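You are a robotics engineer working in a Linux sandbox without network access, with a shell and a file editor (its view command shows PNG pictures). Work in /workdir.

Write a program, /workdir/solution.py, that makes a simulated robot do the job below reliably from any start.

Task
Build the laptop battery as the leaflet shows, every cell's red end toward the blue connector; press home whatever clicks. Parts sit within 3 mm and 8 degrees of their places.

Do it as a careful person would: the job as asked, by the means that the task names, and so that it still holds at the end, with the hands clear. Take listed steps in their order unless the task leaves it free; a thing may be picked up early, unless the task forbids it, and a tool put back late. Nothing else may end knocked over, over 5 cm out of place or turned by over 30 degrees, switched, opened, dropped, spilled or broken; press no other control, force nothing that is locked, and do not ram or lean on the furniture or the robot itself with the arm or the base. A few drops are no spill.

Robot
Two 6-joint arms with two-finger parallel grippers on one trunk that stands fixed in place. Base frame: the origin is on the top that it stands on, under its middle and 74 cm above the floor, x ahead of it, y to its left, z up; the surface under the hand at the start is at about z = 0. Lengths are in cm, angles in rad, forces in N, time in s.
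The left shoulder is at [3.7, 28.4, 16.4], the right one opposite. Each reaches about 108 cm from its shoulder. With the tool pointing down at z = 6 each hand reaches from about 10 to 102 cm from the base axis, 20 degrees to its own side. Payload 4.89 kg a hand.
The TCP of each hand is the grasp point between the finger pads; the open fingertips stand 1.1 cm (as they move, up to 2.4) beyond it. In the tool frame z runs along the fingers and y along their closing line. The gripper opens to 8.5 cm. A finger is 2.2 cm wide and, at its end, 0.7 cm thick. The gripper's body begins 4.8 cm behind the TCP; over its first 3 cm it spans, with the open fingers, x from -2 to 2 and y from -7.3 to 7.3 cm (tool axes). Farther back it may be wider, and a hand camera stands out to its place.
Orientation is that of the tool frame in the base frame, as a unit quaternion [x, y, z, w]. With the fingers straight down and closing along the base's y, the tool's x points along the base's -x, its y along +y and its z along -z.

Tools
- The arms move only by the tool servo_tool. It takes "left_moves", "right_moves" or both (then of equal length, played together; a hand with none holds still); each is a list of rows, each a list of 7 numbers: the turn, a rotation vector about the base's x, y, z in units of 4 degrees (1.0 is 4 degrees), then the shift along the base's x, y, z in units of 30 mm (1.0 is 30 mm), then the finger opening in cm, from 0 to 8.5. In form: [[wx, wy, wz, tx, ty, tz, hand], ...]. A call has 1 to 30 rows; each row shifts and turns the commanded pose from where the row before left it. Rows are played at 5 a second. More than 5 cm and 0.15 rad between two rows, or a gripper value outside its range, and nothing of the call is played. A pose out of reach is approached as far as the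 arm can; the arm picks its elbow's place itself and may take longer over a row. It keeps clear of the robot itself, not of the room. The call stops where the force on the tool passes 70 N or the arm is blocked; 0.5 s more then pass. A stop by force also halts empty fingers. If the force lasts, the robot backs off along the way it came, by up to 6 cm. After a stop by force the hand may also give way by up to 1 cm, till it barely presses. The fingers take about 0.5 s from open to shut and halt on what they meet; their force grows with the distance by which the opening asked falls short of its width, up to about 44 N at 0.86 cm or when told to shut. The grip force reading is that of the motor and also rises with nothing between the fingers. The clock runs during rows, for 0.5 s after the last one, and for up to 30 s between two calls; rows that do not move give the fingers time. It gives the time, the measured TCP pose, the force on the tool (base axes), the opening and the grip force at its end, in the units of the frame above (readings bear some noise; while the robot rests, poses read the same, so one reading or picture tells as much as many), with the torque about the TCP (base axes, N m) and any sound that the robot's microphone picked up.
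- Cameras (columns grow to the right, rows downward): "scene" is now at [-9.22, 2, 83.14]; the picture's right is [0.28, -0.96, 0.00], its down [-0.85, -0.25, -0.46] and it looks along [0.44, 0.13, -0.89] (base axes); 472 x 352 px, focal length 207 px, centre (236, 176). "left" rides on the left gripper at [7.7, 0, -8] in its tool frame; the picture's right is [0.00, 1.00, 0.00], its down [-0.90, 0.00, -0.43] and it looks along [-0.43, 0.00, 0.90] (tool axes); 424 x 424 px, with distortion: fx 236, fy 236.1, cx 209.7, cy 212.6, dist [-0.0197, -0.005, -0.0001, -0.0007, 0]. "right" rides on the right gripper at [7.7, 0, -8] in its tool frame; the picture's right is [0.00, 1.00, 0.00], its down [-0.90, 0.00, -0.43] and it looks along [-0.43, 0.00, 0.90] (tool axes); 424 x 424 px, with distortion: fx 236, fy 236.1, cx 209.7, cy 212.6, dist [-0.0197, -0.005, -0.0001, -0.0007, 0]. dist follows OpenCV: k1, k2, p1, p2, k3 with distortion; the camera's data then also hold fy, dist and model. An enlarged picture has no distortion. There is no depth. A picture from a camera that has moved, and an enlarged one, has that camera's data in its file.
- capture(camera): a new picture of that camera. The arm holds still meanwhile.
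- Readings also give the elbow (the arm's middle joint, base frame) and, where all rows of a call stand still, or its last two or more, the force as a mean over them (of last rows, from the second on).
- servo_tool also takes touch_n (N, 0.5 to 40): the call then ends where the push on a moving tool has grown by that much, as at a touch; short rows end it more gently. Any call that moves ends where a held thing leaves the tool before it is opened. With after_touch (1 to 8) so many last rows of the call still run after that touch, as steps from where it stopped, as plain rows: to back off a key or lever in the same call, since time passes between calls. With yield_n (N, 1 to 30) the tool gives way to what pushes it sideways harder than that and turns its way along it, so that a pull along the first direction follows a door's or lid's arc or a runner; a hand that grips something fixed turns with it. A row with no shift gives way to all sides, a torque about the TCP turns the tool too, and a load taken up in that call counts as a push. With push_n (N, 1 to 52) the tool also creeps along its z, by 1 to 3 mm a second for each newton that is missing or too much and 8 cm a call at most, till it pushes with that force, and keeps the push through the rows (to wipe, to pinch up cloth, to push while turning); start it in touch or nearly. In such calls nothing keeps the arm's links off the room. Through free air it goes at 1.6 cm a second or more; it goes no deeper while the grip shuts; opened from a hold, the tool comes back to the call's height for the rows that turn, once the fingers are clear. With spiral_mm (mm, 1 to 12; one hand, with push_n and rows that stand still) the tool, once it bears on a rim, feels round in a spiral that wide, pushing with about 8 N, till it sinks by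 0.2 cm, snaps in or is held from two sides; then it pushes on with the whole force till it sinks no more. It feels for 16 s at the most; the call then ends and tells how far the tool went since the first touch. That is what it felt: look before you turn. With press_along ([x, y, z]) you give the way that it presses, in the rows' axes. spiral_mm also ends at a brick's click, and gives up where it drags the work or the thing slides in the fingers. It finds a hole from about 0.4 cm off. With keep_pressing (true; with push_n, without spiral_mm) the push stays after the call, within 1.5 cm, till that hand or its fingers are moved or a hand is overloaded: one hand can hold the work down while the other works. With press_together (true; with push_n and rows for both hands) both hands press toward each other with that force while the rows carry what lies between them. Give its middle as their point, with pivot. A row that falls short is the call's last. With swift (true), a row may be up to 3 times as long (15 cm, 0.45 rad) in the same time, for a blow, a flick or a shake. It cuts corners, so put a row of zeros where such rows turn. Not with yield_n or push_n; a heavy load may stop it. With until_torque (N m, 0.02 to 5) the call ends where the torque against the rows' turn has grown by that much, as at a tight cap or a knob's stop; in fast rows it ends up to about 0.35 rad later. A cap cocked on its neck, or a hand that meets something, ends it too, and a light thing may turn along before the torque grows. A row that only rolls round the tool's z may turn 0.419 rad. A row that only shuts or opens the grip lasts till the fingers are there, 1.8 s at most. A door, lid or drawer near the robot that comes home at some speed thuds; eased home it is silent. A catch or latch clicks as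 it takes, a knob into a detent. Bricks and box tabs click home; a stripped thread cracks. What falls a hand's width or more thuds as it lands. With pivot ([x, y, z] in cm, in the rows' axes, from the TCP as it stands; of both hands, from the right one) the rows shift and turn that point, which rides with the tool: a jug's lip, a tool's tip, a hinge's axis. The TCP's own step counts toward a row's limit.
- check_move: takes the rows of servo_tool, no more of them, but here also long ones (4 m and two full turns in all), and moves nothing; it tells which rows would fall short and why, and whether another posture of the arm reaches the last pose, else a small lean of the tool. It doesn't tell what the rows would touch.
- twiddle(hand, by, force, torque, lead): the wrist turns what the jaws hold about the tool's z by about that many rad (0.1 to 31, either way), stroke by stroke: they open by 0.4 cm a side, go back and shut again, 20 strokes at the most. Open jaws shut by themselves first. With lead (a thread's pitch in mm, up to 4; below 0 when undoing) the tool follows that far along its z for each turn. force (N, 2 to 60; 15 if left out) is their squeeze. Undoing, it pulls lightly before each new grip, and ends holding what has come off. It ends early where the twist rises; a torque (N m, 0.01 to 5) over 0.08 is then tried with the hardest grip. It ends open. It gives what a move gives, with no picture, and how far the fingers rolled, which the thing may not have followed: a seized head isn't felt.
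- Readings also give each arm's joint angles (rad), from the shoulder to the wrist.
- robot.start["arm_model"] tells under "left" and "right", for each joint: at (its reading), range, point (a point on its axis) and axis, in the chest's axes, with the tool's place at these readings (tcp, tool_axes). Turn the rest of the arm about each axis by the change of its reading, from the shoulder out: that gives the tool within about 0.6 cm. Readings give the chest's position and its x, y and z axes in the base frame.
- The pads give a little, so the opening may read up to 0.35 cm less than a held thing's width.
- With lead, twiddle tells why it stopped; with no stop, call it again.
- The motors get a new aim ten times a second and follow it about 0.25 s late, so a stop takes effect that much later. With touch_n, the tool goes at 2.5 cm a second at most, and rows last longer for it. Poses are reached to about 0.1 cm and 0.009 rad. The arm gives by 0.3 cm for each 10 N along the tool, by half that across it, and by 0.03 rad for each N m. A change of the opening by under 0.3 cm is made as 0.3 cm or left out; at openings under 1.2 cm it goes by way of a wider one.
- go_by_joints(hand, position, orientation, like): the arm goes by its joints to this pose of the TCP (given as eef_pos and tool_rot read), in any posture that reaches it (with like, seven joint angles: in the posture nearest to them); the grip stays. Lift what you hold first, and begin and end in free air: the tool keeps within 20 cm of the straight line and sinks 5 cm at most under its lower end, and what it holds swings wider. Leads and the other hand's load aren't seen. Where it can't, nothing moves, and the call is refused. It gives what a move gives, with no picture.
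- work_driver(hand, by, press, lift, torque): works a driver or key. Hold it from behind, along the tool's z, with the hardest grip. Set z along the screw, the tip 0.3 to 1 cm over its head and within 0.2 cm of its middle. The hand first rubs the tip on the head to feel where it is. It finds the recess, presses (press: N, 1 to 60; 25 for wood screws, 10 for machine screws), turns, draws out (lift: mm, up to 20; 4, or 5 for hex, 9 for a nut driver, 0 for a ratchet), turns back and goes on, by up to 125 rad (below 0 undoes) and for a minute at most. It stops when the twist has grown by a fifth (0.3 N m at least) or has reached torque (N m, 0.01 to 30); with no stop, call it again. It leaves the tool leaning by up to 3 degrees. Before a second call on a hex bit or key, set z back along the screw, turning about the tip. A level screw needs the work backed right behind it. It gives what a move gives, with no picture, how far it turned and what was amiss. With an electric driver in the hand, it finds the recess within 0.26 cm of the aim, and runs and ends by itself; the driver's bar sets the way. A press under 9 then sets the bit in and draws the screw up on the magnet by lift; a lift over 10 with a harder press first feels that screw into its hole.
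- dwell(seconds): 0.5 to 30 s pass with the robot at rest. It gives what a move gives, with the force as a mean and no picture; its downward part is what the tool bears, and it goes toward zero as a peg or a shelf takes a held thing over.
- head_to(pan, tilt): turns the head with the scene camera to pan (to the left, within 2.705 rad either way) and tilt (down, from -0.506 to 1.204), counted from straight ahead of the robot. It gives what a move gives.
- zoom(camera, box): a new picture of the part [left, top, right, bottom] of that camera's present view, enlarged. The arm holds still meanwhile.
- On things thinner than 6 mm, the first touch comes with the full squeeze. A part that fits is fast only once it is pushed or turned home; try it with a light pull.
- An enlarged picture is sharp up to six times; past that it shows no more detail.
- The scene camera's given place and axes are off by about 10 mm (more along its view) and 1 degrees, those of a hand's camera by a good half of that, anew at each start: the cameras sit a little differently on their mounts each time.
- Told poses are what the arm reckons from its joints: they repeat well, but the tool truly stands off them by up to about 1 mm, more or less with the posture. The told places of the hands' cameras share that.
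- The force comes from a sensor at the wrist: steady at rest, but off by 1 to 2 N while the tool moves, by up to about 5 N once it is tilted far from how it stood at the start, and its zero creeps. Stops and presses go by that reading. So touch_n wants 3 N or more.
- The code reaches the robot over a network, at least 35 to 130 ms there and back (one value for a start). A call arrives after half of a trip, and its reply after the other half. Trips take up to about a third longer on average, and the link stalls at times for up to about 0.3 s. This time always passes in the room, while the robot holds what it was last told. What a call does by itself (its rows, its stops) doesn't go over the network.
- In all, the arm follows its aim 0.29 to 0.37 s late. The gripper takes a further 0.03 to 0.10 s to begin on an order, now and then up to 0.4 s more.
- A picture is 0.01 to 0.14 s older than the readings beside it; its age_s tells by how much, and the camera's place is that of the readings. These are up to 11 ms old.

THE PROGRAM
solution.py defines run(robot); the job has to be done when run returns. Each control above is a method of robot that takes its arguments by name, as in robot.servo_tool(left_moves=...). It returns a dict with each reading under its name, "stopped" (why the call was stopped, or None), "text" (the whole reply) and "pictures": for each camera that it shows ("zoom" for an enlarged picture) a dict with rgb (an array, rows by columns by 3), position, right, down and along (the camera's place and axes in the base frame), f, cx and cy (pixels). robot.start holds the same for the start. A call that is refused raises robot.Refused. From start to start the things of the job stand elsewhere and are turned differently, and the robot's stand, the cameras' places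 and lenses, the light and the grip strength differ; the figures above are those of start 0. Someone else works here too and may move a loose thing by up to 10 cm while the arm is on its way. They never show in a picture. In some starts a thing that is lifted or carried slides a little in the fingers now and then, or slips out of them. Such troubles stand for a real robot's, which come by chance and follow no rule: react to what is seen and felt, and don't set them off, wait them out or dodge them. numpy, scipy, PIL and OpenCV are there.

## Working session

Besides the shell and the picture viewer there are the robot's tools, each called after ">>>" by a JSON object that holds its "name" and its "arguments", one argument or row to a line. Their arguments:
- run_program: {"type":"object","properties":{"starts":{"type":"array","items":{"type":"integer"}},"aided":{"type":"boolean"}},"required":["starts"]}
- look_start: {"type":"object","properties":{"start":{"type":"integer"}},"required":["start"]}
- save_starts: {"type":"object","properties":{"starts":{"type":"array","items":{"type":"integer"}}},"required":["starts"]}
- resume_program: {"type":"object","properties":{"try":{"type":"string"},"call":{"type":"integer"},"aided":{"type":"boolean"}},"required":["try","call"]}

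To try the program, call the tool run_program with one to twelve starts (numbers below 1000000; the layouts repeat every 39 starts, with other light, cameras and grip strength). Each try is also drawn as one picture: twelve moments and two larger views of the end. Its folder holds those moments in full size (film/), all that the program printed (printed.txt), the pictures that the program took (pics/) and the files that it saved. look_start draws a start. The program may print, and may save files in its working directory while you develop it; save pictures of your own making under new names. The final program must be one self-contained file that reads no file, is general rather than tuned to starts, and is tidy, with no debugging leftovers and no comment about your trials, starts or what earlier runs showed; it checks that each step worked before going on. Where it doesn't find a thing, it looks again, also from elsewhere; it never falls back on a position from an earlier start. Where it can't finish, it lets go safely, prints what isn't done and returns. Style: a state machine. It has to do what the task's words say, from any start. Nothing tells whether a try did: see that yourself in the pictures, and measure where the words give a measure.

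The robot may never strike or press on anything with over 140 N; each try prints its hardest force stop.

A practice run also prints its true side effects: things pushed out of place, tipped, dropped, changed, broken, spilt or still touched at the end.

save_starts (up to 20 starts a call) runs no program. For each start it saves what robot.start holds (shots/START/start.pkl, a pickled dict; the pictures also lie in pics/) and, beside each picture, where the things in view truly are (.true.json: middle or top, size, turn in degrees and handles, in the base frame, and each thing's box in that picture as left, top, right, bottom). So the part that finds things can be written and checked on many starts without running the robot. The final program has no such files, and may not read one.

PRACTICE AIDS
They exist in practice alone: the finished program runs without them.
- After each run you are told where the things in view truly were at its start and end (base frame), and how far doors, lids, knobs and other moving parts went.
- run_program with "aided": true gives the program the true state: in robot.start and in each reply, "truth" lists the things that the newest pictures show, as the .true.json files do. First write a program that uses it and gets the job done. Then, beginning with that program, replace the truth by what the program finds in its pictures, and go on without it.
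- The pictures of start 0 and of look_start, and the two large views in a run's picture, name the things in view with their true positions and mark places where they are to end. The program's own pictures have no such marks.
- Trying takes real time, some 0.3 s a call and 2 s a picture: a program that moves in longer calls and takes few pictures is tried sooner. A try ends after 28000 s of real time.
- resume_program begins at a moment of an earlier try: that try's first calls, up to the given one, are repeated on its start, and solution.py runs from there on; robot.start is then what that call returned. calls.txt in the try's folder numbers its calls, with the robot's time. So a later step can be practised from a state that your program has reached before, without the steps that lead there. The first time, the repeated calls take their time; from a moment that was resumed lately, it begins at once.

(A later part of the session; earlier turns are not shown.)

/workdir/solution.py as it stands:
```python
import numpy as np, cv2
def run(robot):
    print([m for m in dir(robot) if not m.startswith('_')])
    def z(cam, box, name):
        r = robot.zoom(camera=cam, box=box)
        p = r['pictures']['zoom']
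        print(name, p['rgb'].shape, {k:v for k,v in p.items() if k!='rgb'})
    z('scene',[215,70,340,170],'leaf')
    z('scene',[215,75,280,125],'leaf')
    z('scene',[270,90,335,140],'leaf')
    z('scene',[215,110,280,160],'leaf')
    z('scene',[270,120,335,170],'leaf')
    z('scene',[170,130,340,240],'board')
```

View /tmp/m.png

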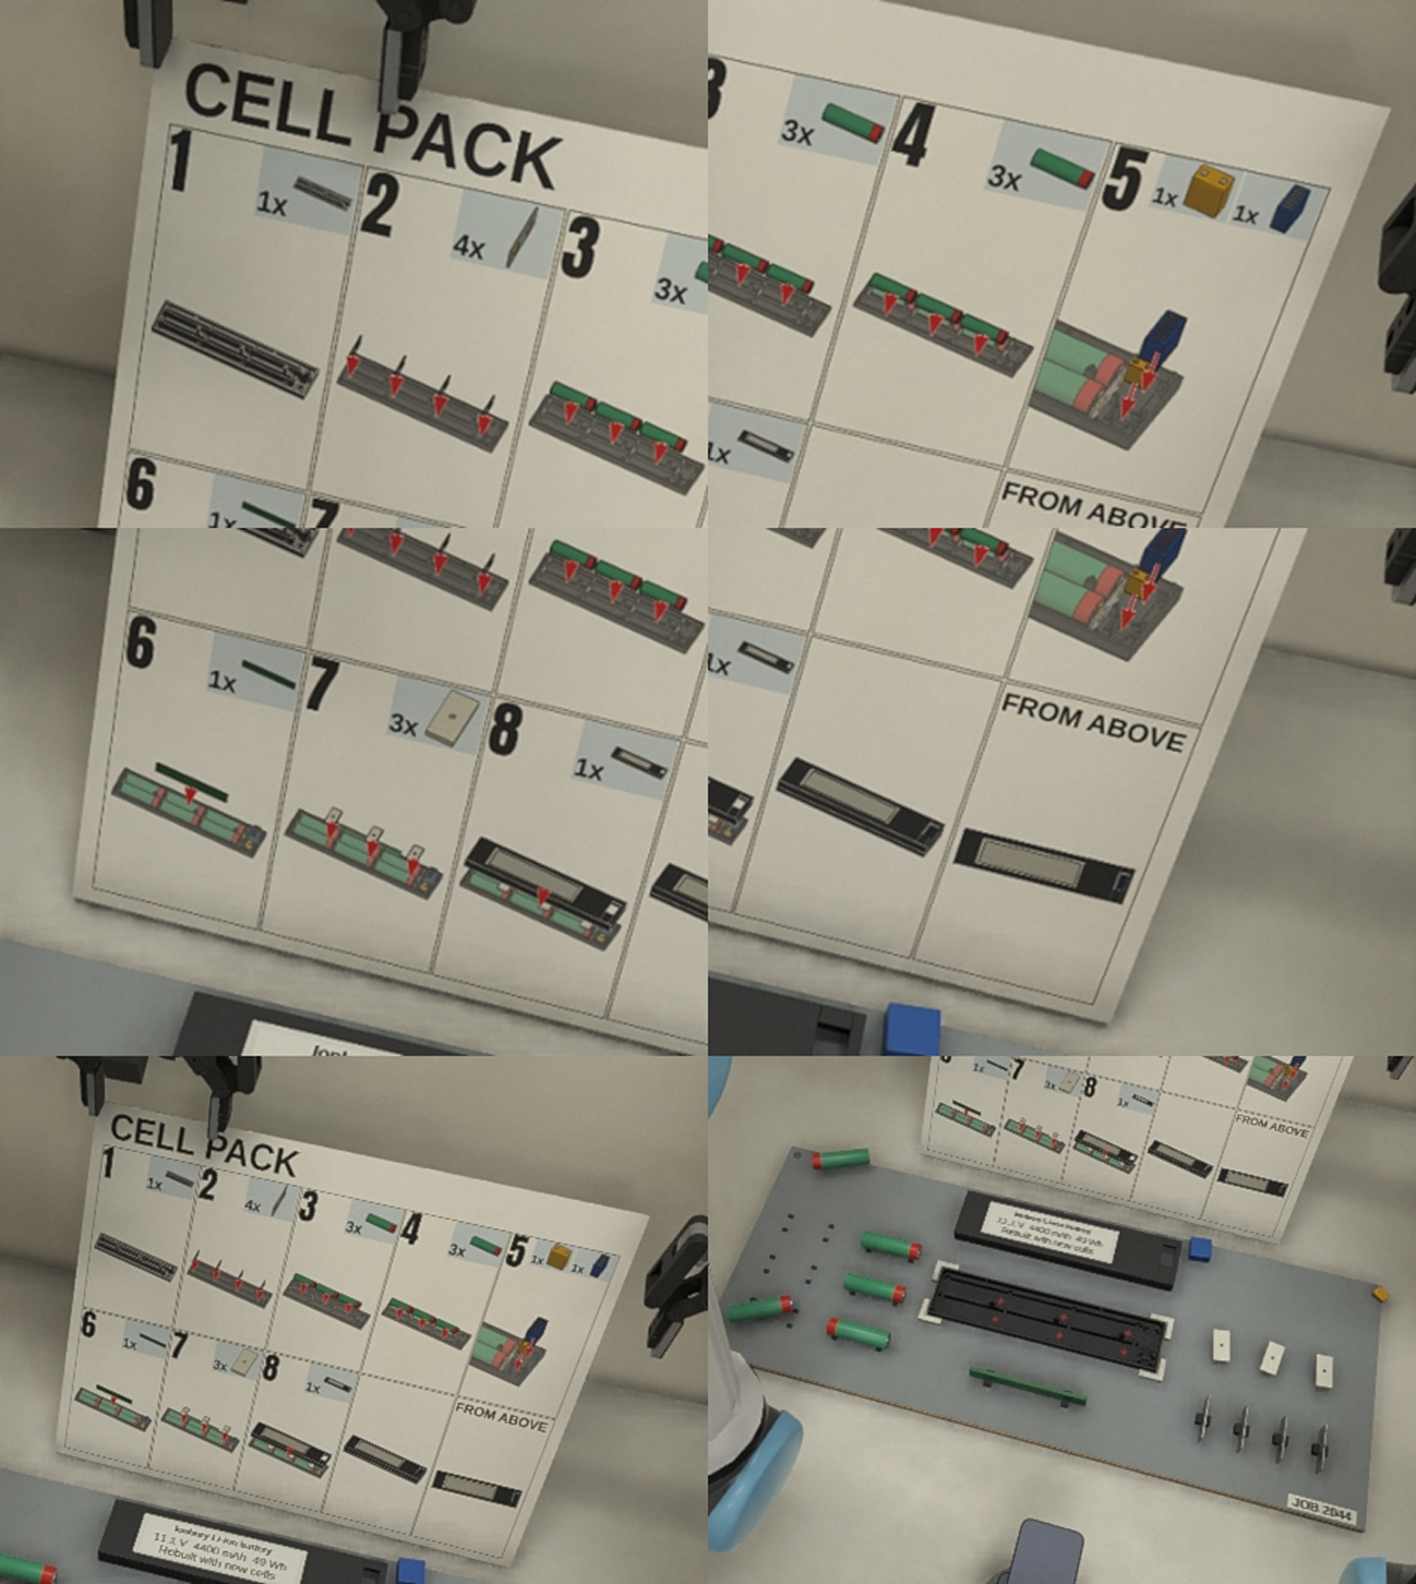

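View /workdir/runs/003_start0/film.png

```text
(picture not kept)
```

```bash
mkdir -p /workdir/dev && cd /workdir/dev && cat > base.py <<'EOF'
import numpy as np, cv2, pickle, time
from scipy.spatial.transform import Rotation as Rot
DOWN = np.array([[-1.,0,0],[0,1,0],[0,0,-1]])
def Rz(d): return Rot.from_euler('z', d, degrees=True).as_matrix()
def Ry(d): return Rot.from_euler('y', d, degrees=True).as_matrix()
def Rx(d): return Rot.from_euler('x', d, degrees=True).as_matrix()
CAM_T = np.array([7.7,0,-8.])
CAM_R = np.array([[0,1,0],[-0.9024,0,-0.431],[-0.431,0,0.9024]]).T
class Dev:
    def __init__(s, robot):
        s.r = robot; s.last = dict(robot.start); s.grip = {h: min(8.5,s.last[h+'_gripper_width']) for h in ('left','right')}
        s.log=[]
    def upd(s, r):
        s.last.update(r); return r
    def pose(s, h):
        return np.array(s.last[h+'_eef_pos']), Rot.from_quat(s.last[h+'_tool_rot']).as_matrix()
    def rows(s, h, p, R, g, step=4.0, astep=0.13):
        p0,R0 = s.pose(h)
        d = np.array(p)-p0; w = Rot.from_matrix(R@R0.T).as_rotvec()
        n = max(1,int(np.ceil(max(np.linalg.norm(d)/step, np.linalg.norm(w)/astep))))
        return [list(np.degrees(w)/4/n)+list(d/3/n)+[g]]*n
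    def move(s, h, p, R=None, g=None, step=4.0, **kw):
        if R is None: R = s.pose(h)[1]
        if g is not None: s.grip[h]=g
        rows = s.rows(h,p,R,s.grip[h],step)
        for i in range(0,len(rows),30):
            r = s.upd(s.r.servo_tool(**{h+'_moves':[[float(x) for x in q] for q in rows[i:i+30]]}, **kw))
            if r['stopped']: break
        p1,R1 = s.pose(h)
        print('move',h,np.round(p,2),'->',p1,'angerr %.2f'%np.degrees(np.linalg.norm(Rot.from_matrix(R@R1.T).as_rotvec())),'F',r[h+'_wrist_force'],'w',r[h+'_gripper_width'],'stop',r['stopped'],'t',r['t'])
        return r
    def cam_to(s, h, cpos, R):
        return s.move(h, np.array(cpos)-R@CAM_T, R)
    def look(s, h, target, dist, R):
        along = R@CAM_R[:,2]
        return s.cam_to(h, np.array(target)-dist*along, R)
    def cap(s, h, name=''):
        r = s.upd(s.r.capture(camera=h)); p = r['pictures'][h]
        s.log.append((name,h,p,s.pose(h) if h!='scene' else None)); return p
    def zoom(s, h, box, name=''):
        r = s.upd(s.r.zoom(camera=h, box=[float(b) for b in box])); p = r['pictures']['zoom']
        s.log.append((name,h,p,s.pose(h) if h!='scene' else None)); return p
    def px(s,h,pt):
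        p,R = s.pose(h); c = (R@CAM_R).T@(np.array(pt)-(p+R@CAM_T))
        return np.array([209.7+236*c[0]/c[2], 212.6+236*c[1]/c[2]]), c[2]
    def zoom_at(s,h,pt,size,name=''):
        u,d = s.px(h,pt); half = 236*size/2/d
        u = np.clip(u,half,424-half)
        return s.zoom(h,[u[0]-half,u[1]-half,u[0]+half,u[1]+half],name)
    def save(s):
        pickle.dump(s.log, open('log.pkl','wb'))
EOF
cat > e1.py <<'EOF'
def run(robot):
    d = Dev(robot)
    h='right'
    r=d.move('left',[35,35,30],DOWN)
    print(r['text']); print(r.keys(), r['pictures'].keys() if r.get('pictures') else None)
    d.move(h,[35,-20,30],DOWN)
    d.cap('left','l'); d.cap(h,'r')
    Rv = Ry(25.5)@DOWN
    print(Rv@CAM_R)
    d.look(h,[29.8,-15,2],28,Rv); d.cap(h,'rightarea')
    d.look(h,[29.8,5.5,2],25,Rv); d.cap(h,'shell')
    for y in (-3.5,2.5,8.5,14.5):
        d.look(h,[29.8,y,2],19,Rv); d.zoom_at(h,[29.8,y,2],8,'shell%g'%y)
    d.look(h,[29.8,-4.8,2],19,Rv); d.zoom_at(h,[29.8,-4.8,2],5.8,'end')
    d.save()
EOF
cat base.py e1.py > ../solution.py
```

```text
(no output)
```

>>> {"name": "run_program", "arguments": {
  "starts": [0],
  "aided": true
}}

```text
start 0: the program ran to its end; ended at 15 s after 18 calls; force stops 0; side effects: none; picture: runs/004_start0/film.png
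truly, at the start (base frame, cm): green battery cell middle [22.8, 23.7, 1.9], turned 90.0 degrees; green battery cell middle [42.9, 32.9, 1.9], turned 113.0 degrees; green battery cell middle [28.2, 23.7, 1.9], turned -90.0 degrees; green battery cell middle [22.6, 34.4, 2.1], turned -61.0 degrees; green battery cell middle [33.6, 23.7, 1.9], turned -90.0 degrees; protection board middle [21.8, 5.5, 2.0], turned -90.0 degrees; cell clamp middle [31.5, -12.5, 2.0], turned -82.0 degrees; cell clamp middle [31.5, -17.7, 2.0], turned -100.0 degrees; cell clamp middle [31.5, -22.9, 2.0], turned -86.0 degrees; connector block middle [42.4, -8.7, 1.6], turned 77.0 degrees; thermal fuse middle [42.3, -28.1, 1.4], turned -35.0 degrees; upper battery shell middle [39.5, 5.5, 1.8], turned -90.0 degrees; battery leaflet middle [56.2, 3.6, 13.3], turned -91.0 degrees; lower battery shell middle [29.8, 5.5, 2.2], turned -90.0 degrees; grey job board middle [30.3, 5.5, 1.0], turned -90.0 degrees; orange cloth middle [28.8, -53.1, 1.7], its own corners [[26.4, -49.2, 0.1], [21.1, -56.9, 0.3], [31.8, -61.6, 0.1], [39.6, -44.0, 0.1]], 29% lying open
truly, at the end (base frame, cm): contact plate middle [23.3, -12.0, 1.9], turned -90.0 degrees; contact plate middle [23.3, -15.8, 1.9], turned -90.0 degrees; contact plate middle [23.3, -19.6, 1.9], turned -90.0 degrees; green battery cell middle [26.5, 47.6, 0.9], turned -158.0 degrees; green battery cell middle [22.8, 23.7, 1.9], turned 90.0 degrees; green battery cell middle [42.9, 32.9, 1.9], turned 113.0 degrees; green battery cell middle [28.2, 23.7, 1.9], turned -90.0 degrees; green battery cell middle [22.6, 34.4, 2.1], turned -61.0 degrees; green battery cell middle [33.6, 23.7, 1.9], turned -90.0 degrees; protection board middle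 [21.8, 5.5, 2.0], turned -90.0 degrees; cell clamp middle [31.5, -12.5, 2.0], turned -82.0 degrees; cell clamp middle [31.5, -17.7, 2.0], turned -100.0 degrees; cell clamp middle [31.5, -22.9, 2.0], turned -86.0 degrees; connector block middle [42.4, -8.7, 1.6], turned 77.0 degrees; upper battery shell middle [39.5, 5.5, 1.8], turned -90.0 degrees; lower battery shell middle [29.8, 5.5, 2.2], turned -90.0 degrees
move left [35 35 30] -> [35.01 34.94 29.92] angerr 0.41 F [0.1, -0.4, -0.2] w 8.52 stop None t 2.3
t: 2.3
left_eef_pos: [35.01, 34.94, 29.92]
left_tool_rot: [0.002, 1.0, 0.0, 0.003]
left_wrist_force: [0.1, -0.4, -0.2]
left_torque: [0.07, 0.02, 0.01]
left_gripper_width: 8.52
left_grip_force: 0.0
left_joint angles: [-0.229, -0.56, 0.0, 2.089, 1.532, 1.569, -0.23]
left_elbow: [-15.9, 36.2, 52.39]
right_eef_pos: [50.73, -24.01, 25.42]
right_tool_rot: [0.0, 1.0, 0.0, 0.001]
right_wrist_force: [-0.3, 0.0, 0.3]
right_torque: [0.0, -0.04, 0.0]
right_gripper_width: 8.52
right_grip_force: 0.0
right_joint angles: [0.101, -0.044, 0.0, 1.852, 1.812, 1.571, 0.101]
right_elbow: [4.09, -41.49, 58.89]
left joints allow a turn about the tool's z of: [2.793, -3.142]
chest position: [0.0, -0.01, 16.41]
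chest axes: [[1.0, 0.0001, 0.0], [-0.0001, 1.0, 0.0], [0.0, 0.0, 1.0]]
head pan, tilt: [0.288, 1.091]
dict_keys(['stopped', 'text', 't', 'left_eef_pos', 'left_tool_rot', 'left_wrist_force', 'left_torque', 'left_gripper_width', 'left_grip_force', 'left_joint angles', 'left_elbow', 'right_eef_pos', 'right_tool_rot', 'right_wrist_force', 'right_torque', 'right_gripper_width', 'right_grip_force', 'right_joint angles', 'right_elbow', "left joints allow a turn about the tool's z of", 'chest position', 'chest axes', 'head pan, tilt', 'truth', 'pictures']) None
move right [ 35 -20  30] -> [ 34.93 -20.02  30.02] angerr 0.34 F [-1.1, 0.9, -0.3] w 8.52 stop None t 4.1
[[ 0.00000000e+00  1.00004324e+00  5.21043795e-04]
 [ 1.00000000e+00  0.00000000e+00  0.00000000e+00]
 [ 0.00000000e+00  5.21043795e-04 -1.00004324e+00]]
move right [ 33.29 -15.    19.47] -> [ 33.31 -14.98  19.49] angerr 0.30 F [-1.5, 0.4, -1.4] w 8.52 stop None t 5.8
move right [33.29  5.5  16.47] -> [33.31  5.49 16.51] angerr 0.29 F [-1.4, 0.0, -0.1] w 8.52 stop None t 7.8
move right [33.3  -3.5  10.47] -> [33.35 -3.52 10.46] angerr 0.37 F [-2.2, 0.3, -0.9] w 8.52 stop None t 9.3
move right [33.3   2.5  10.47] -> [33.24  2.51 10.42] angerr 0.55 F [-1.8, 0.4, -0.9] w 8.52 stop None t 10.5
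move right [33.3   8.5  10.47] -> [33.28  8.47 10.46] angerr 0.36 F [-1.2, 0.0, -0.7] w 8.52 stop None t 11.8
move right [33.3  14.5  10.47] -> [33.35 14.47 10.51] angerr 0.39 F [-0.4, 0.1, -0.6] w 8.52 stop None t 13.0
move right [33.3  -4.8  10.47] -> [33.33 -4.78 10.4 ] angerr 0.41 F [-1.8, 0.2, -0.6] w 8.52 stop None t 14.9
```

```bash
cd /workdir; ls runs/004_start0 runs/004_start0/pics; cat > dev/sheet.py <<'EOF'
import sys,cv2,glob,numpy as np
def sheet(ims, cols=3, scale=1.0, out='/tmp/m.png', gamma=1.0, names=None):
    ims=[cv2.resize(i,None,fx=scale,fy=scale,interpolation=cv2.INTER_CUBIC if scale>1 else cv2.INTER_AREA) for i in ims]
    H=max(i.shape[0] for i in ims); W=max(i.shape[1] for i in ims)
    rows=(len(ims)+cols-1)//cols
    m=np.zeros((rows*H,cols*W,3),np.uint8)
    for k,i in enumerate(ims):
        if gamma!=1: i=(255*(i/255.)**gamma).astype(np.uint8)
        i=np.ascontiguousarray(i)
        if names: cv2.putText(i,str(names[k]),(3,14),0,0.5,(0,255,255),1)
        m[k//cols*H:k//cols*H+i.shape[0],k%cols*W:k%cols*W+i.shape[1]]=i
    cv2.imwrite(out,m)
if __name__=='__main__':
    import argparse
    a=argparse.ArgumentParser(); a.add_argument('f',nargs='+'); a.add_argument('-c',type=int,default=3); a.add_argument('-s',type=float,default=1); a.add_argument('-g',type=float,default=1); a.add_argument('-o',default='/tmp/m.png'); a.add_argument('-r',action='store_true')
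    a=a.parse_args()
    ims=[cv2.imread(f) for f in a.f]
    if a.r: ims=[i[::-1,::-1] for i in ims]
    sheet(ims,a.c,a.s,a.o,a.g,[f.split('/')[-1][:-4] for f in a.f])
EOF
python3 dev/sheet.py runs/004_start0/pics/0{03,04,06,08,10,12,14,16,18}_*.png -g 0.6 -r -s 1.1
```

```text
runs/004_start0:
calls.txt
film
film.png
log.pkl
pics
printed.txt
solution.py

runs/004_start0/pics:
000_left.json
000_left.png
000_right.json
000_right.png
000_scene.json
000_scene.png
003_left.json
003_left.png
004_right.json
004_right.png
007_right.json
007_right.png
009_right.json
009_right.png
011_zoom.json
011_zoom.png
013_zoom.json
013_zoom.png
016_zoom.json
016_zoom.png
018_zoom.json
018_zoom.png
020_zoom.json
020_zoom.png[ WARN:0@0.025] global loadsave.cpp:275 findDecoder imread_('runs/004_start0/pics/006_*.png'): can't open/read file: check file path/integrity
[ WARN:0@0.025] global loadsave.cpp:275 findDecoder imread_('runs/004_start0/pics/008_*.png'): can't open/read file: check file path/integrity
[ WARN:0@0.025] global loadsave.cpp:275 findDecoder imread_('runs/004_start0/pics/010_*.png'): can't open/read file: check file path/integrity
[ WARN:0@0.025] global loadsave.cpp:275 findDecoder imread_('runs/004_start0/pics/012_*.png'): can't open/read file: check file path/integrity
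[ WARN:0@0.025] global loadsave.cpp:275 findDecoder imread_('runs/004_start0/pics/014_*.png'): can't open/read file: check file path/integrity
Traceback (most recent call last):
  File "/workdir/dev/sheet.py", line 18, in <module>
    if a.r: ims=[i[::-1,::-1] for i in ims]
                 ~^^^^^^^^^^^
TypeError: 'NoneType' object is not subscriptable
```

View /tmp/m.png

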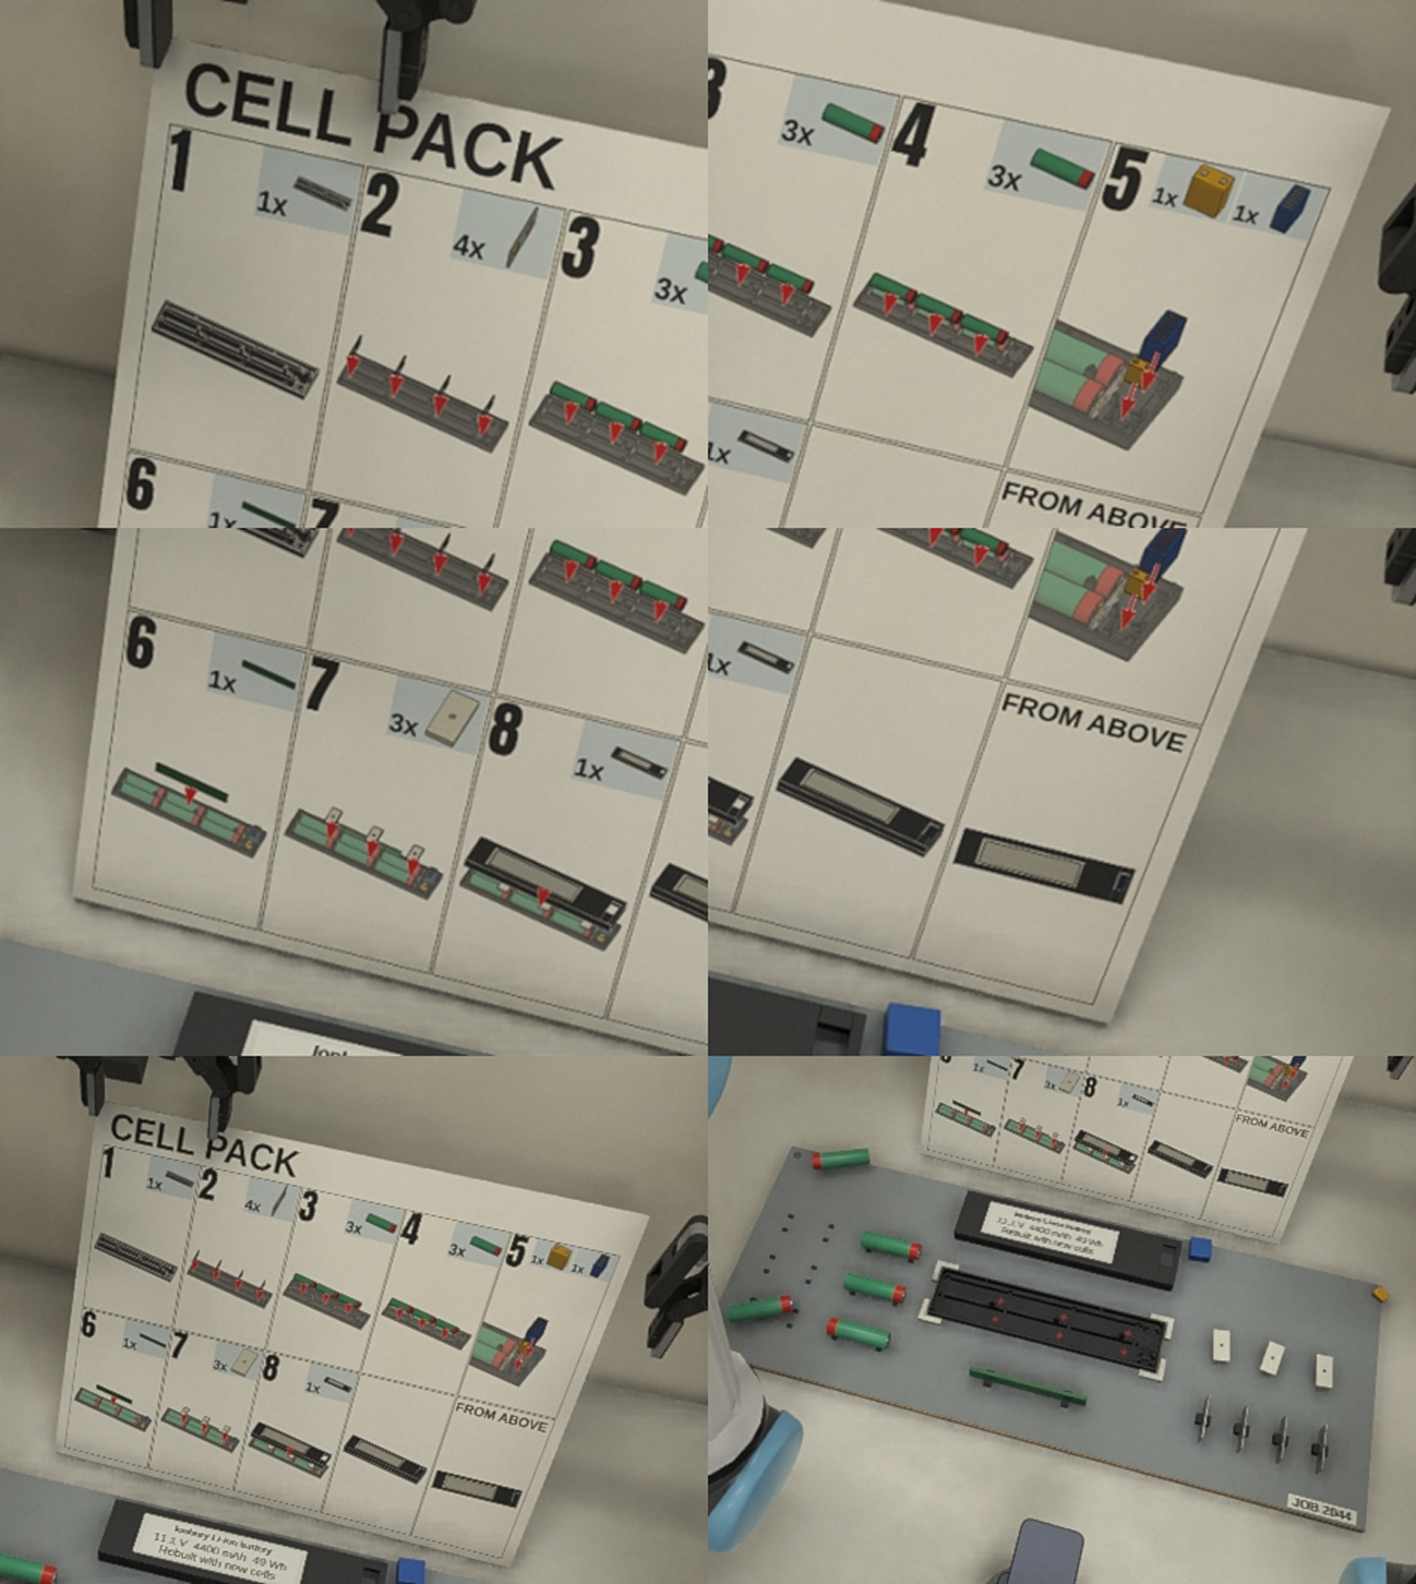

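```bash
cd /workdir; python3 dev/sheet.py $(ls runs/004_start0/pics/*.png | grep -v 000_) -g 0.6 -r -s 1.1
```

```text
(no output)
```

View /tmp/m.png

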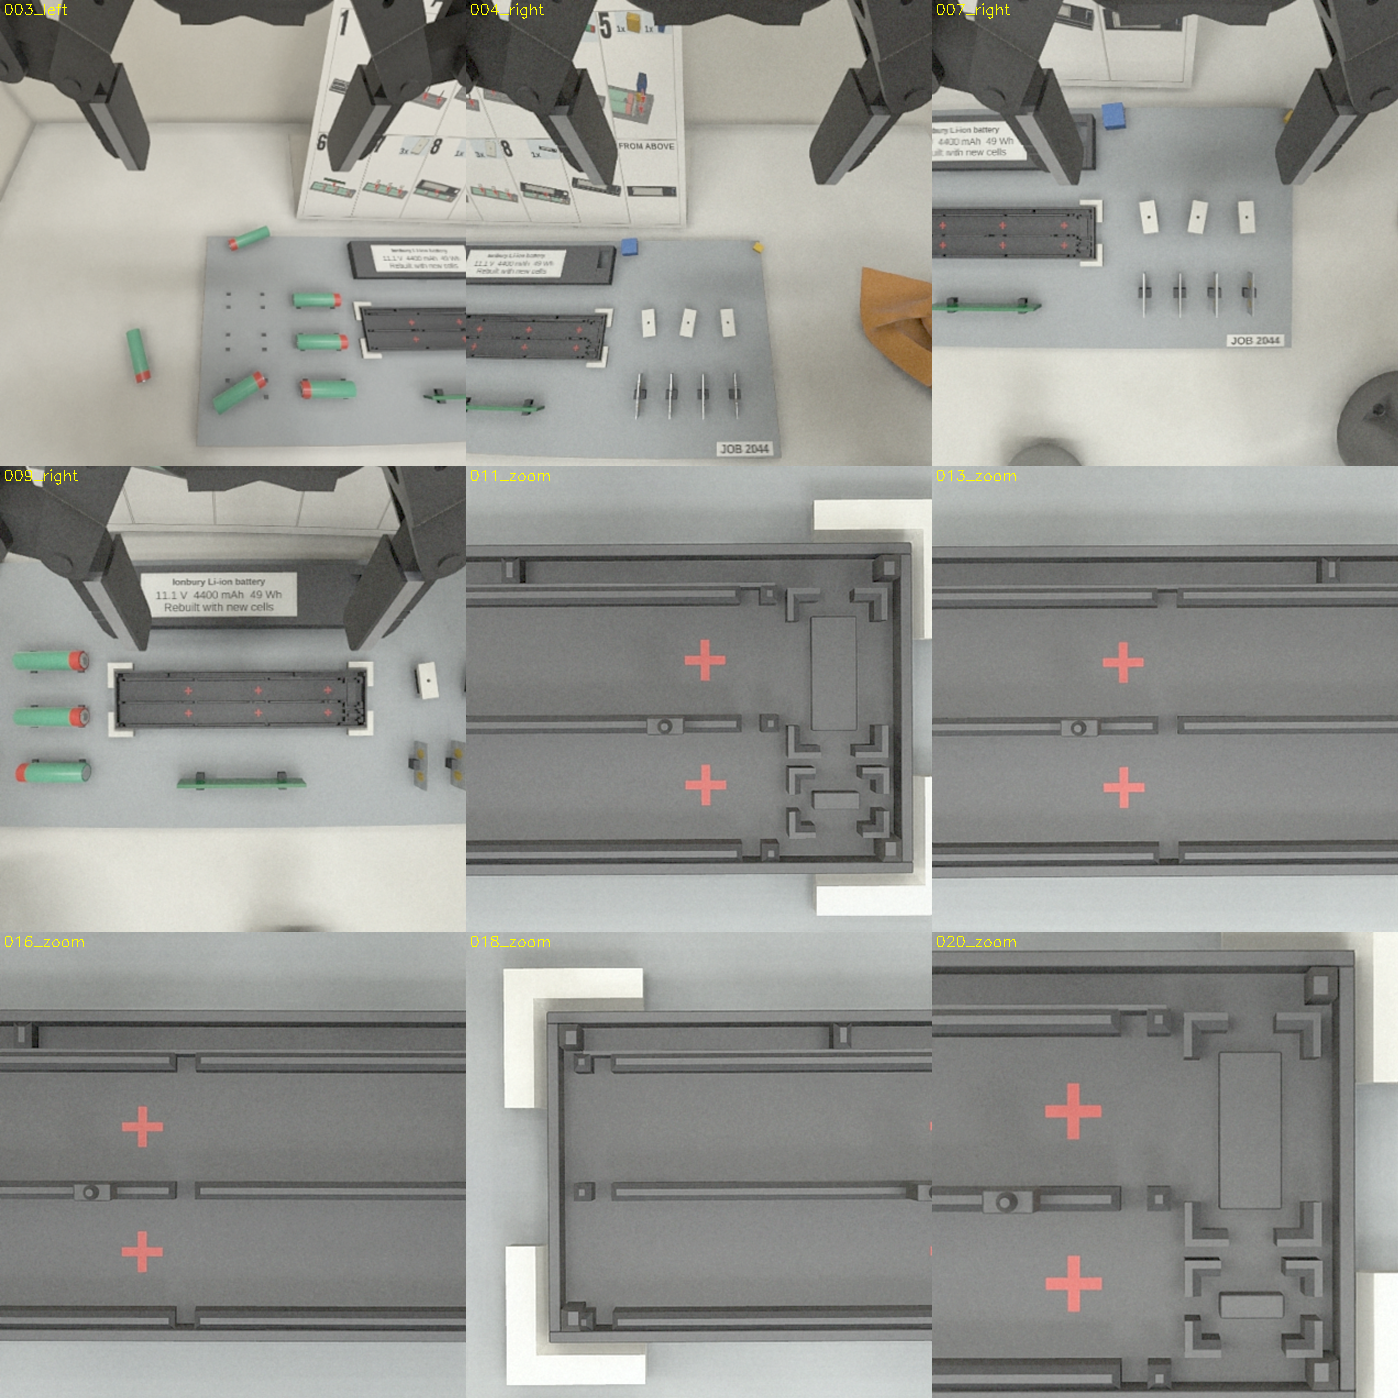

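```bash
cd /workdir/dev && cat > e2.py <<'EOF'
def run(robot):
    d = Dev(robot)
    h='right'
    d.move('left',[35,45,30],DOWN)
    d.move(h,[33,-20,25],DOWN)
    Rv = Ry(25.5)@DOWN
    def shot(t,dist,R,size,name):
        d.look(h,t,dist,R); d.zoom_at(h,t,size,name); print(name,[ (x['name'],x['centre'],x.get('size'),x.get('yaw'),x.get('tilt'),x.get('foot_top_z')) for x in d.last['truth'] if x['name'] in name])
    # calibration views
    for yaw in (0,-45,-90,-135,-90,0,45,90,45):
        d.look(h,[29.8,4,2],24,Rz(yaw)@DOWN); d.zoom_at(h,[29.8,3,1],22,'cal')
    shot([29.8,-4.3,2],20,Ry(-15)@DOWN,6.5,'endob')
    shot([29.8,-4.3,2],20,Rz(45)@Ry(-15)@DOWN,6.5,'endob45')
    shot([29.8,-4.3,2],20,Rz(90)@Ry(-15)@DOWN,6.5,'endob90')
    shot([29.8,4,2],20,Rz(45)@Ry(-15)@DOWN,6.5,'midob45')
    shot([29.8,15.5,2],20,Rz(45)@Ry(-15)@DOWN,6.5,'leftob45')
    shot([29.8,4,2],20,Ry(-25)@DOWN,6.5,'midob')
    shot([23.3,-12,2],20,Rz(-60)@Ry(-20)@DOWN,6,'contact plate')
    shot([23.3,-12,2],18,Rv,6,'contact plate')
    shot([23.3,-23.4,2],20,Rz(60)@Ry(-25)@DOWN,6,'contact plate')
    shot([31.5,-22.9,2],20,Rz(60)@Ry(-30)@DOWN,5,'cell clamp')
    shot([31.5,-22.9,2],18,Rv,5,'cell clamp')
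    shot([42.3,-28.1,1.4],18,Rz(-35)@Ry(-15)@DOWN,4,'thermal fuse')
    shot([42.3,-28.1,1.4],18,Rz(55)@Ry(-15)@DOWN,4,'thermal fuse')
    shot([42.3,-28.1,1.4],18,Rz(125)@Ry(-15)@DOWN,4,'thermal fuse')
    d.move(h,[35,-20,20],Rz(60)@DOWN)
    shot([42.4,-8.7,1.6],20,Rz(77)@Ry(-15)@DOWN,5,'connector block')
    shot([42.4,-8.7,1.6],22,Rz(0)@Ry(-15)@DOWN,5,'connector block')
    shot([39.5,-4,2],22,DOWN,8,'upper battery shell')
    shot([21.8,5.5,2],22,Ry(-10)@DOWN,14,'protection board')
    d.move(h,[30,-10,25],DOWN)
    d.save()
EOF
cat base.py e2.py > ../solution.py
```

```text
(no output)
```

>>> {"name": "run_program", "arguments": {
  "starts": [0],
  "aided": true
}}

```text
start 0: the program ran to its end; ended at 72 s after 58 calls; force stops 0; side effects: none; picture: runs/005_start0/film.png
truly, at the start (base frame, cm): green battery cell middle [22.8, 23.7, 1.9], turned 90.0 degrees; green battery cell middle [42.9, 32.9, 1.9], turned 113.0 degrees; green battery cell middle [28.2, 23.7, 1.9], turned -90.0 degrees; green battery cell middle [22.6, 34.4, 2.1], turned -61.0 degrees; green battery cell middle [33.6, 23.7, 1.9], turned -90.0 degrees; protection board middle [21.8, 5.5, 2.0], turned -90.0 degrees; cell clamp middle [31.5, -12.5, 2.0], turned -82.0 degrees; cell clamp middle [31.5, -17.7, 2.0], turned -100.0 degrees; cell clamp middle [31.5, -22.9, 2.0], turned -86.0 degrees; connector block middle [42.4, -8.7, 1.6], turned 77.0 degrees; thermal fuse middle [42.3, -28.1, 1.4], turned -35.0 degrees; upper battery shell middle [39.5, 5.5, 1.8], turned -90.0 degrees; battery leaflet middle [56.2, 3.6, 13.3], turned -91.0 degrees; lower battery shell middle [29.8, 5.5, 2.2], turned -90.0 degrees; grey job board middle [30.3, 5.5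, 1.0], turned -90.0 degrees; orange cloth middle [28.8, -53.1, 1.7], its own corners [[26.4, -49.2, 0.1], [21.1, -56.9, 0.3], [31.8, -61.6, 0.1], [39.6, -44.0, 0.1]], 29% lying open
truly, at the end (base frame, cm): contact plate middle [23.3, -12.0, 1.9], turned -90.0 degrees; contact plate middle [23.3, -15.8, 1.9], turned -90.0 degrees; contact plate middle [23.3, -19.6, 1.9], turned -90.0 degrees; contact plate middle [23.3, -23.4, 1.9], turned -90.0 degrees; green battery cell middle [26.5, 47.6, 0.9], turned -158.0 degrees; green battery cell middle [22.8, 23.7, 1.9], turned 90.0 degrees; green battery cell middle [42.9, 32.9, 1.9], turned 113.0 degrees; green battery cell middle [28.2, 23.7, 1.9], turned -90.0 degrees; green battery cell middle [33.6, 23.7, 1.9], turned -90.0 degrees; protection board middle [21.8, 5.5, 2.0], turned -90.0 degrees; cell clamp middle [31.5, -12.5, 2.0], turned -82.0 degrees; cell clamp middle [31.5, -17.7, 2.0], turned -100.0 degrees; cell clamp middle [31.5, -22.9, 2.0], turned -86.0 degrees; connector block middle [42.4, -8.7, 1.6], turned 77.0 degrees; thermal fuse middle [42.3, -28.1, 1.4], turned -35.0 degrees; upper battery shell middle [39.5, 5.5, 1.8], turned -90.0 degrees
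 [0.3, 4.6, 1.8], -90.0, 0, [1.0, 2.8]), ('contact plate', [23.3, -23.4, 1.9], [0.3, 4.6, 1.8], -90.0, 0, [1.0, 2.8])]
move right [ 28.59 -27.94  10.24] -> [ 22.81 -23.51  10.34] angerr 24.03 F [0.4, 0.1, 0.3] w 8.52 stop None t 47.4
cell clamp [('cell clamp', [31.5, -12.5, 2.0], [1.6, 3.4, 0.4], -82.0, 0, [1.8, 2.2]), ('cell clamp', [31.5, -17.7, 2.0], [1.6, 3.4, 0.4], -100.0, 0, [1.8, 2.2]), ('cell clamp', [31.5, -22.9, 2.0], [1.6, 3.4, 0.4], -86.0, 0, [1.8, 2.2])]
move right [ 35.   -22.9    9.47] -> [ 34.92 -22.91   9.51] angerr 0.30 F [-0.9, 0.5, -0.2] w 8.52 stop None t 49.9
cell clamp [('cell clamp', [31.5, -12.5, 2.0], [1.6, 3.4, 0.4], -82.0, 0, [1.8, 2.2]), ('cell clamp', [31.5, -17.7, 2.0], [1.6, 3.4, 0.4], -100.0, 0, [1.8, 2.2]), ('cell clamp', [31.5, -22.9, 2.0], [1.6, 3.4, 0.4], -86.0, 0, [1.8, 2.2])]
move right [ 40.51 -26.84   9.35] -> [ 40.54 -26.82   9.39] angerr 0.13 F [-0.3, -0.7, 0.3] w 8.52 stop None t 52.3
thermal fuse [('thermal fuse', [42.3, -28.1, 1.4], [1.2, 0.7, 1.4], -35.0, 90, [1.0, 1.7])]
move right [ 41.04 -29.89   9.35] -> [ 41.04 -29.95   9.32] angerr 0.38 F [-0.6, -0.2, -0.1] w 8.52 stop None t 55.7
thermal fuse [('thermal fuse', [42.3, -28.1, 1.4], [1.2, 0.7, 1.4], -35.0, 90, [1.0, 1.7])]
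move right [ 43.56 -29.89   9.35] -> [ 43.55 -29.86   9.36] angerr 0.12 F [0.3, 0.0, 0.2] w 8.52 stop None t 58.6
thermal fuse [('thermal fuse', [42.3, -28.1, 1.4], [1.2, 0.7, 1.4], -35.0, 90, [1.0, 1.7])]
move right [ 35 -20  20] -> [ 35.01 -19.93  19.98] angerr 0.25 F [-0.9, 0.7, -0.3] w 8.52 stop None t 61.3
move right [ 41.62 -12.1   11.07] -> [ 41.58 -12.11  11.07] angerr 0.49 F [0.8, -0.6, 0.4] w 8.52 stop None t 62.9
connector block [('connector block', [42.4, -8.7, 1.6], [1.2, 2.4, 2.2], 77.0, 90, [1.0, 2.2])]
move right [37.61 -8.7  12.59] -> [37.71 -8.69 12.56] angerr 0.46 F [-0.7, -0.1, -0.3] w 8.52 stop None t 65.9
connector block [('connector block', [42.4, -8.7, 1.6], [1.2, 2.4, 2.2], 77.0, 90, [1.0, 2.2])]
move right [37.72 -4.   13.85] -> [37.64 -4.02 13.95] angerr 0.49 F [-1.3, 0.3, 0.1] w 8.52 stop None t 67.4
upper battery shell [('upper battery shell', [39.5, 5.5, 1.8], [24.2, 5.6, 1.7], -90.0, 0, [1.0, 2.7])]
move right [17.99  5.5  13.36] -> [17.95  5.52 13.27] angerr 0.36 F [0.1, 0.3, 0.0] w 8.52 stop None t 69.5
protection board [('protection board', [21.8, 5.5, 2.0], [12.0, 0.3, 1.9], -90.0, 0, [1.0, 2.9])]
move right [ 30 -10  25] -> [ 30.03 -10.05  24.98] angerr 0.32 F [-0.6, 1.2, -0.8] w 8.52 stop None t 71.5
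```

```bash
cd /workdir; grep move runs/005_start0/printed.txt | cut -c1-120 | awk '{print}' | grep -v "angerr 0\." ; f=($(ls runs/005_start0/pics/*zoom.png)); python3 dev/sheet.py ${f[@]:9:9} -g 0.6 -r -s 1.1;  python3 dev/sheet.py ${f[@]:18:9} -g 0.7 -r -s 1.1 -o /tmp/m2.png
```

```text
move right [31.67  5.87 15.66] -> [31.59  5.87 15.61] angerr 7.21 F [-0.5, 0.4, 0.4] w 8.52 stop None t 13.2
move right [ 20.76 -27.8   10.72] -> [ 22.57 -23.4   10.34] angerr 21.78 F [-0.3, 0.2, 0.2] w 8.52 stop None t 46.4
move right [ 28.59 -27.94  10.24] -> [ 22.81 -23.51  10.34] angerr 24.03 F [0.4, 0.1, 0.3] w 8.52 stop None t 47.4
```

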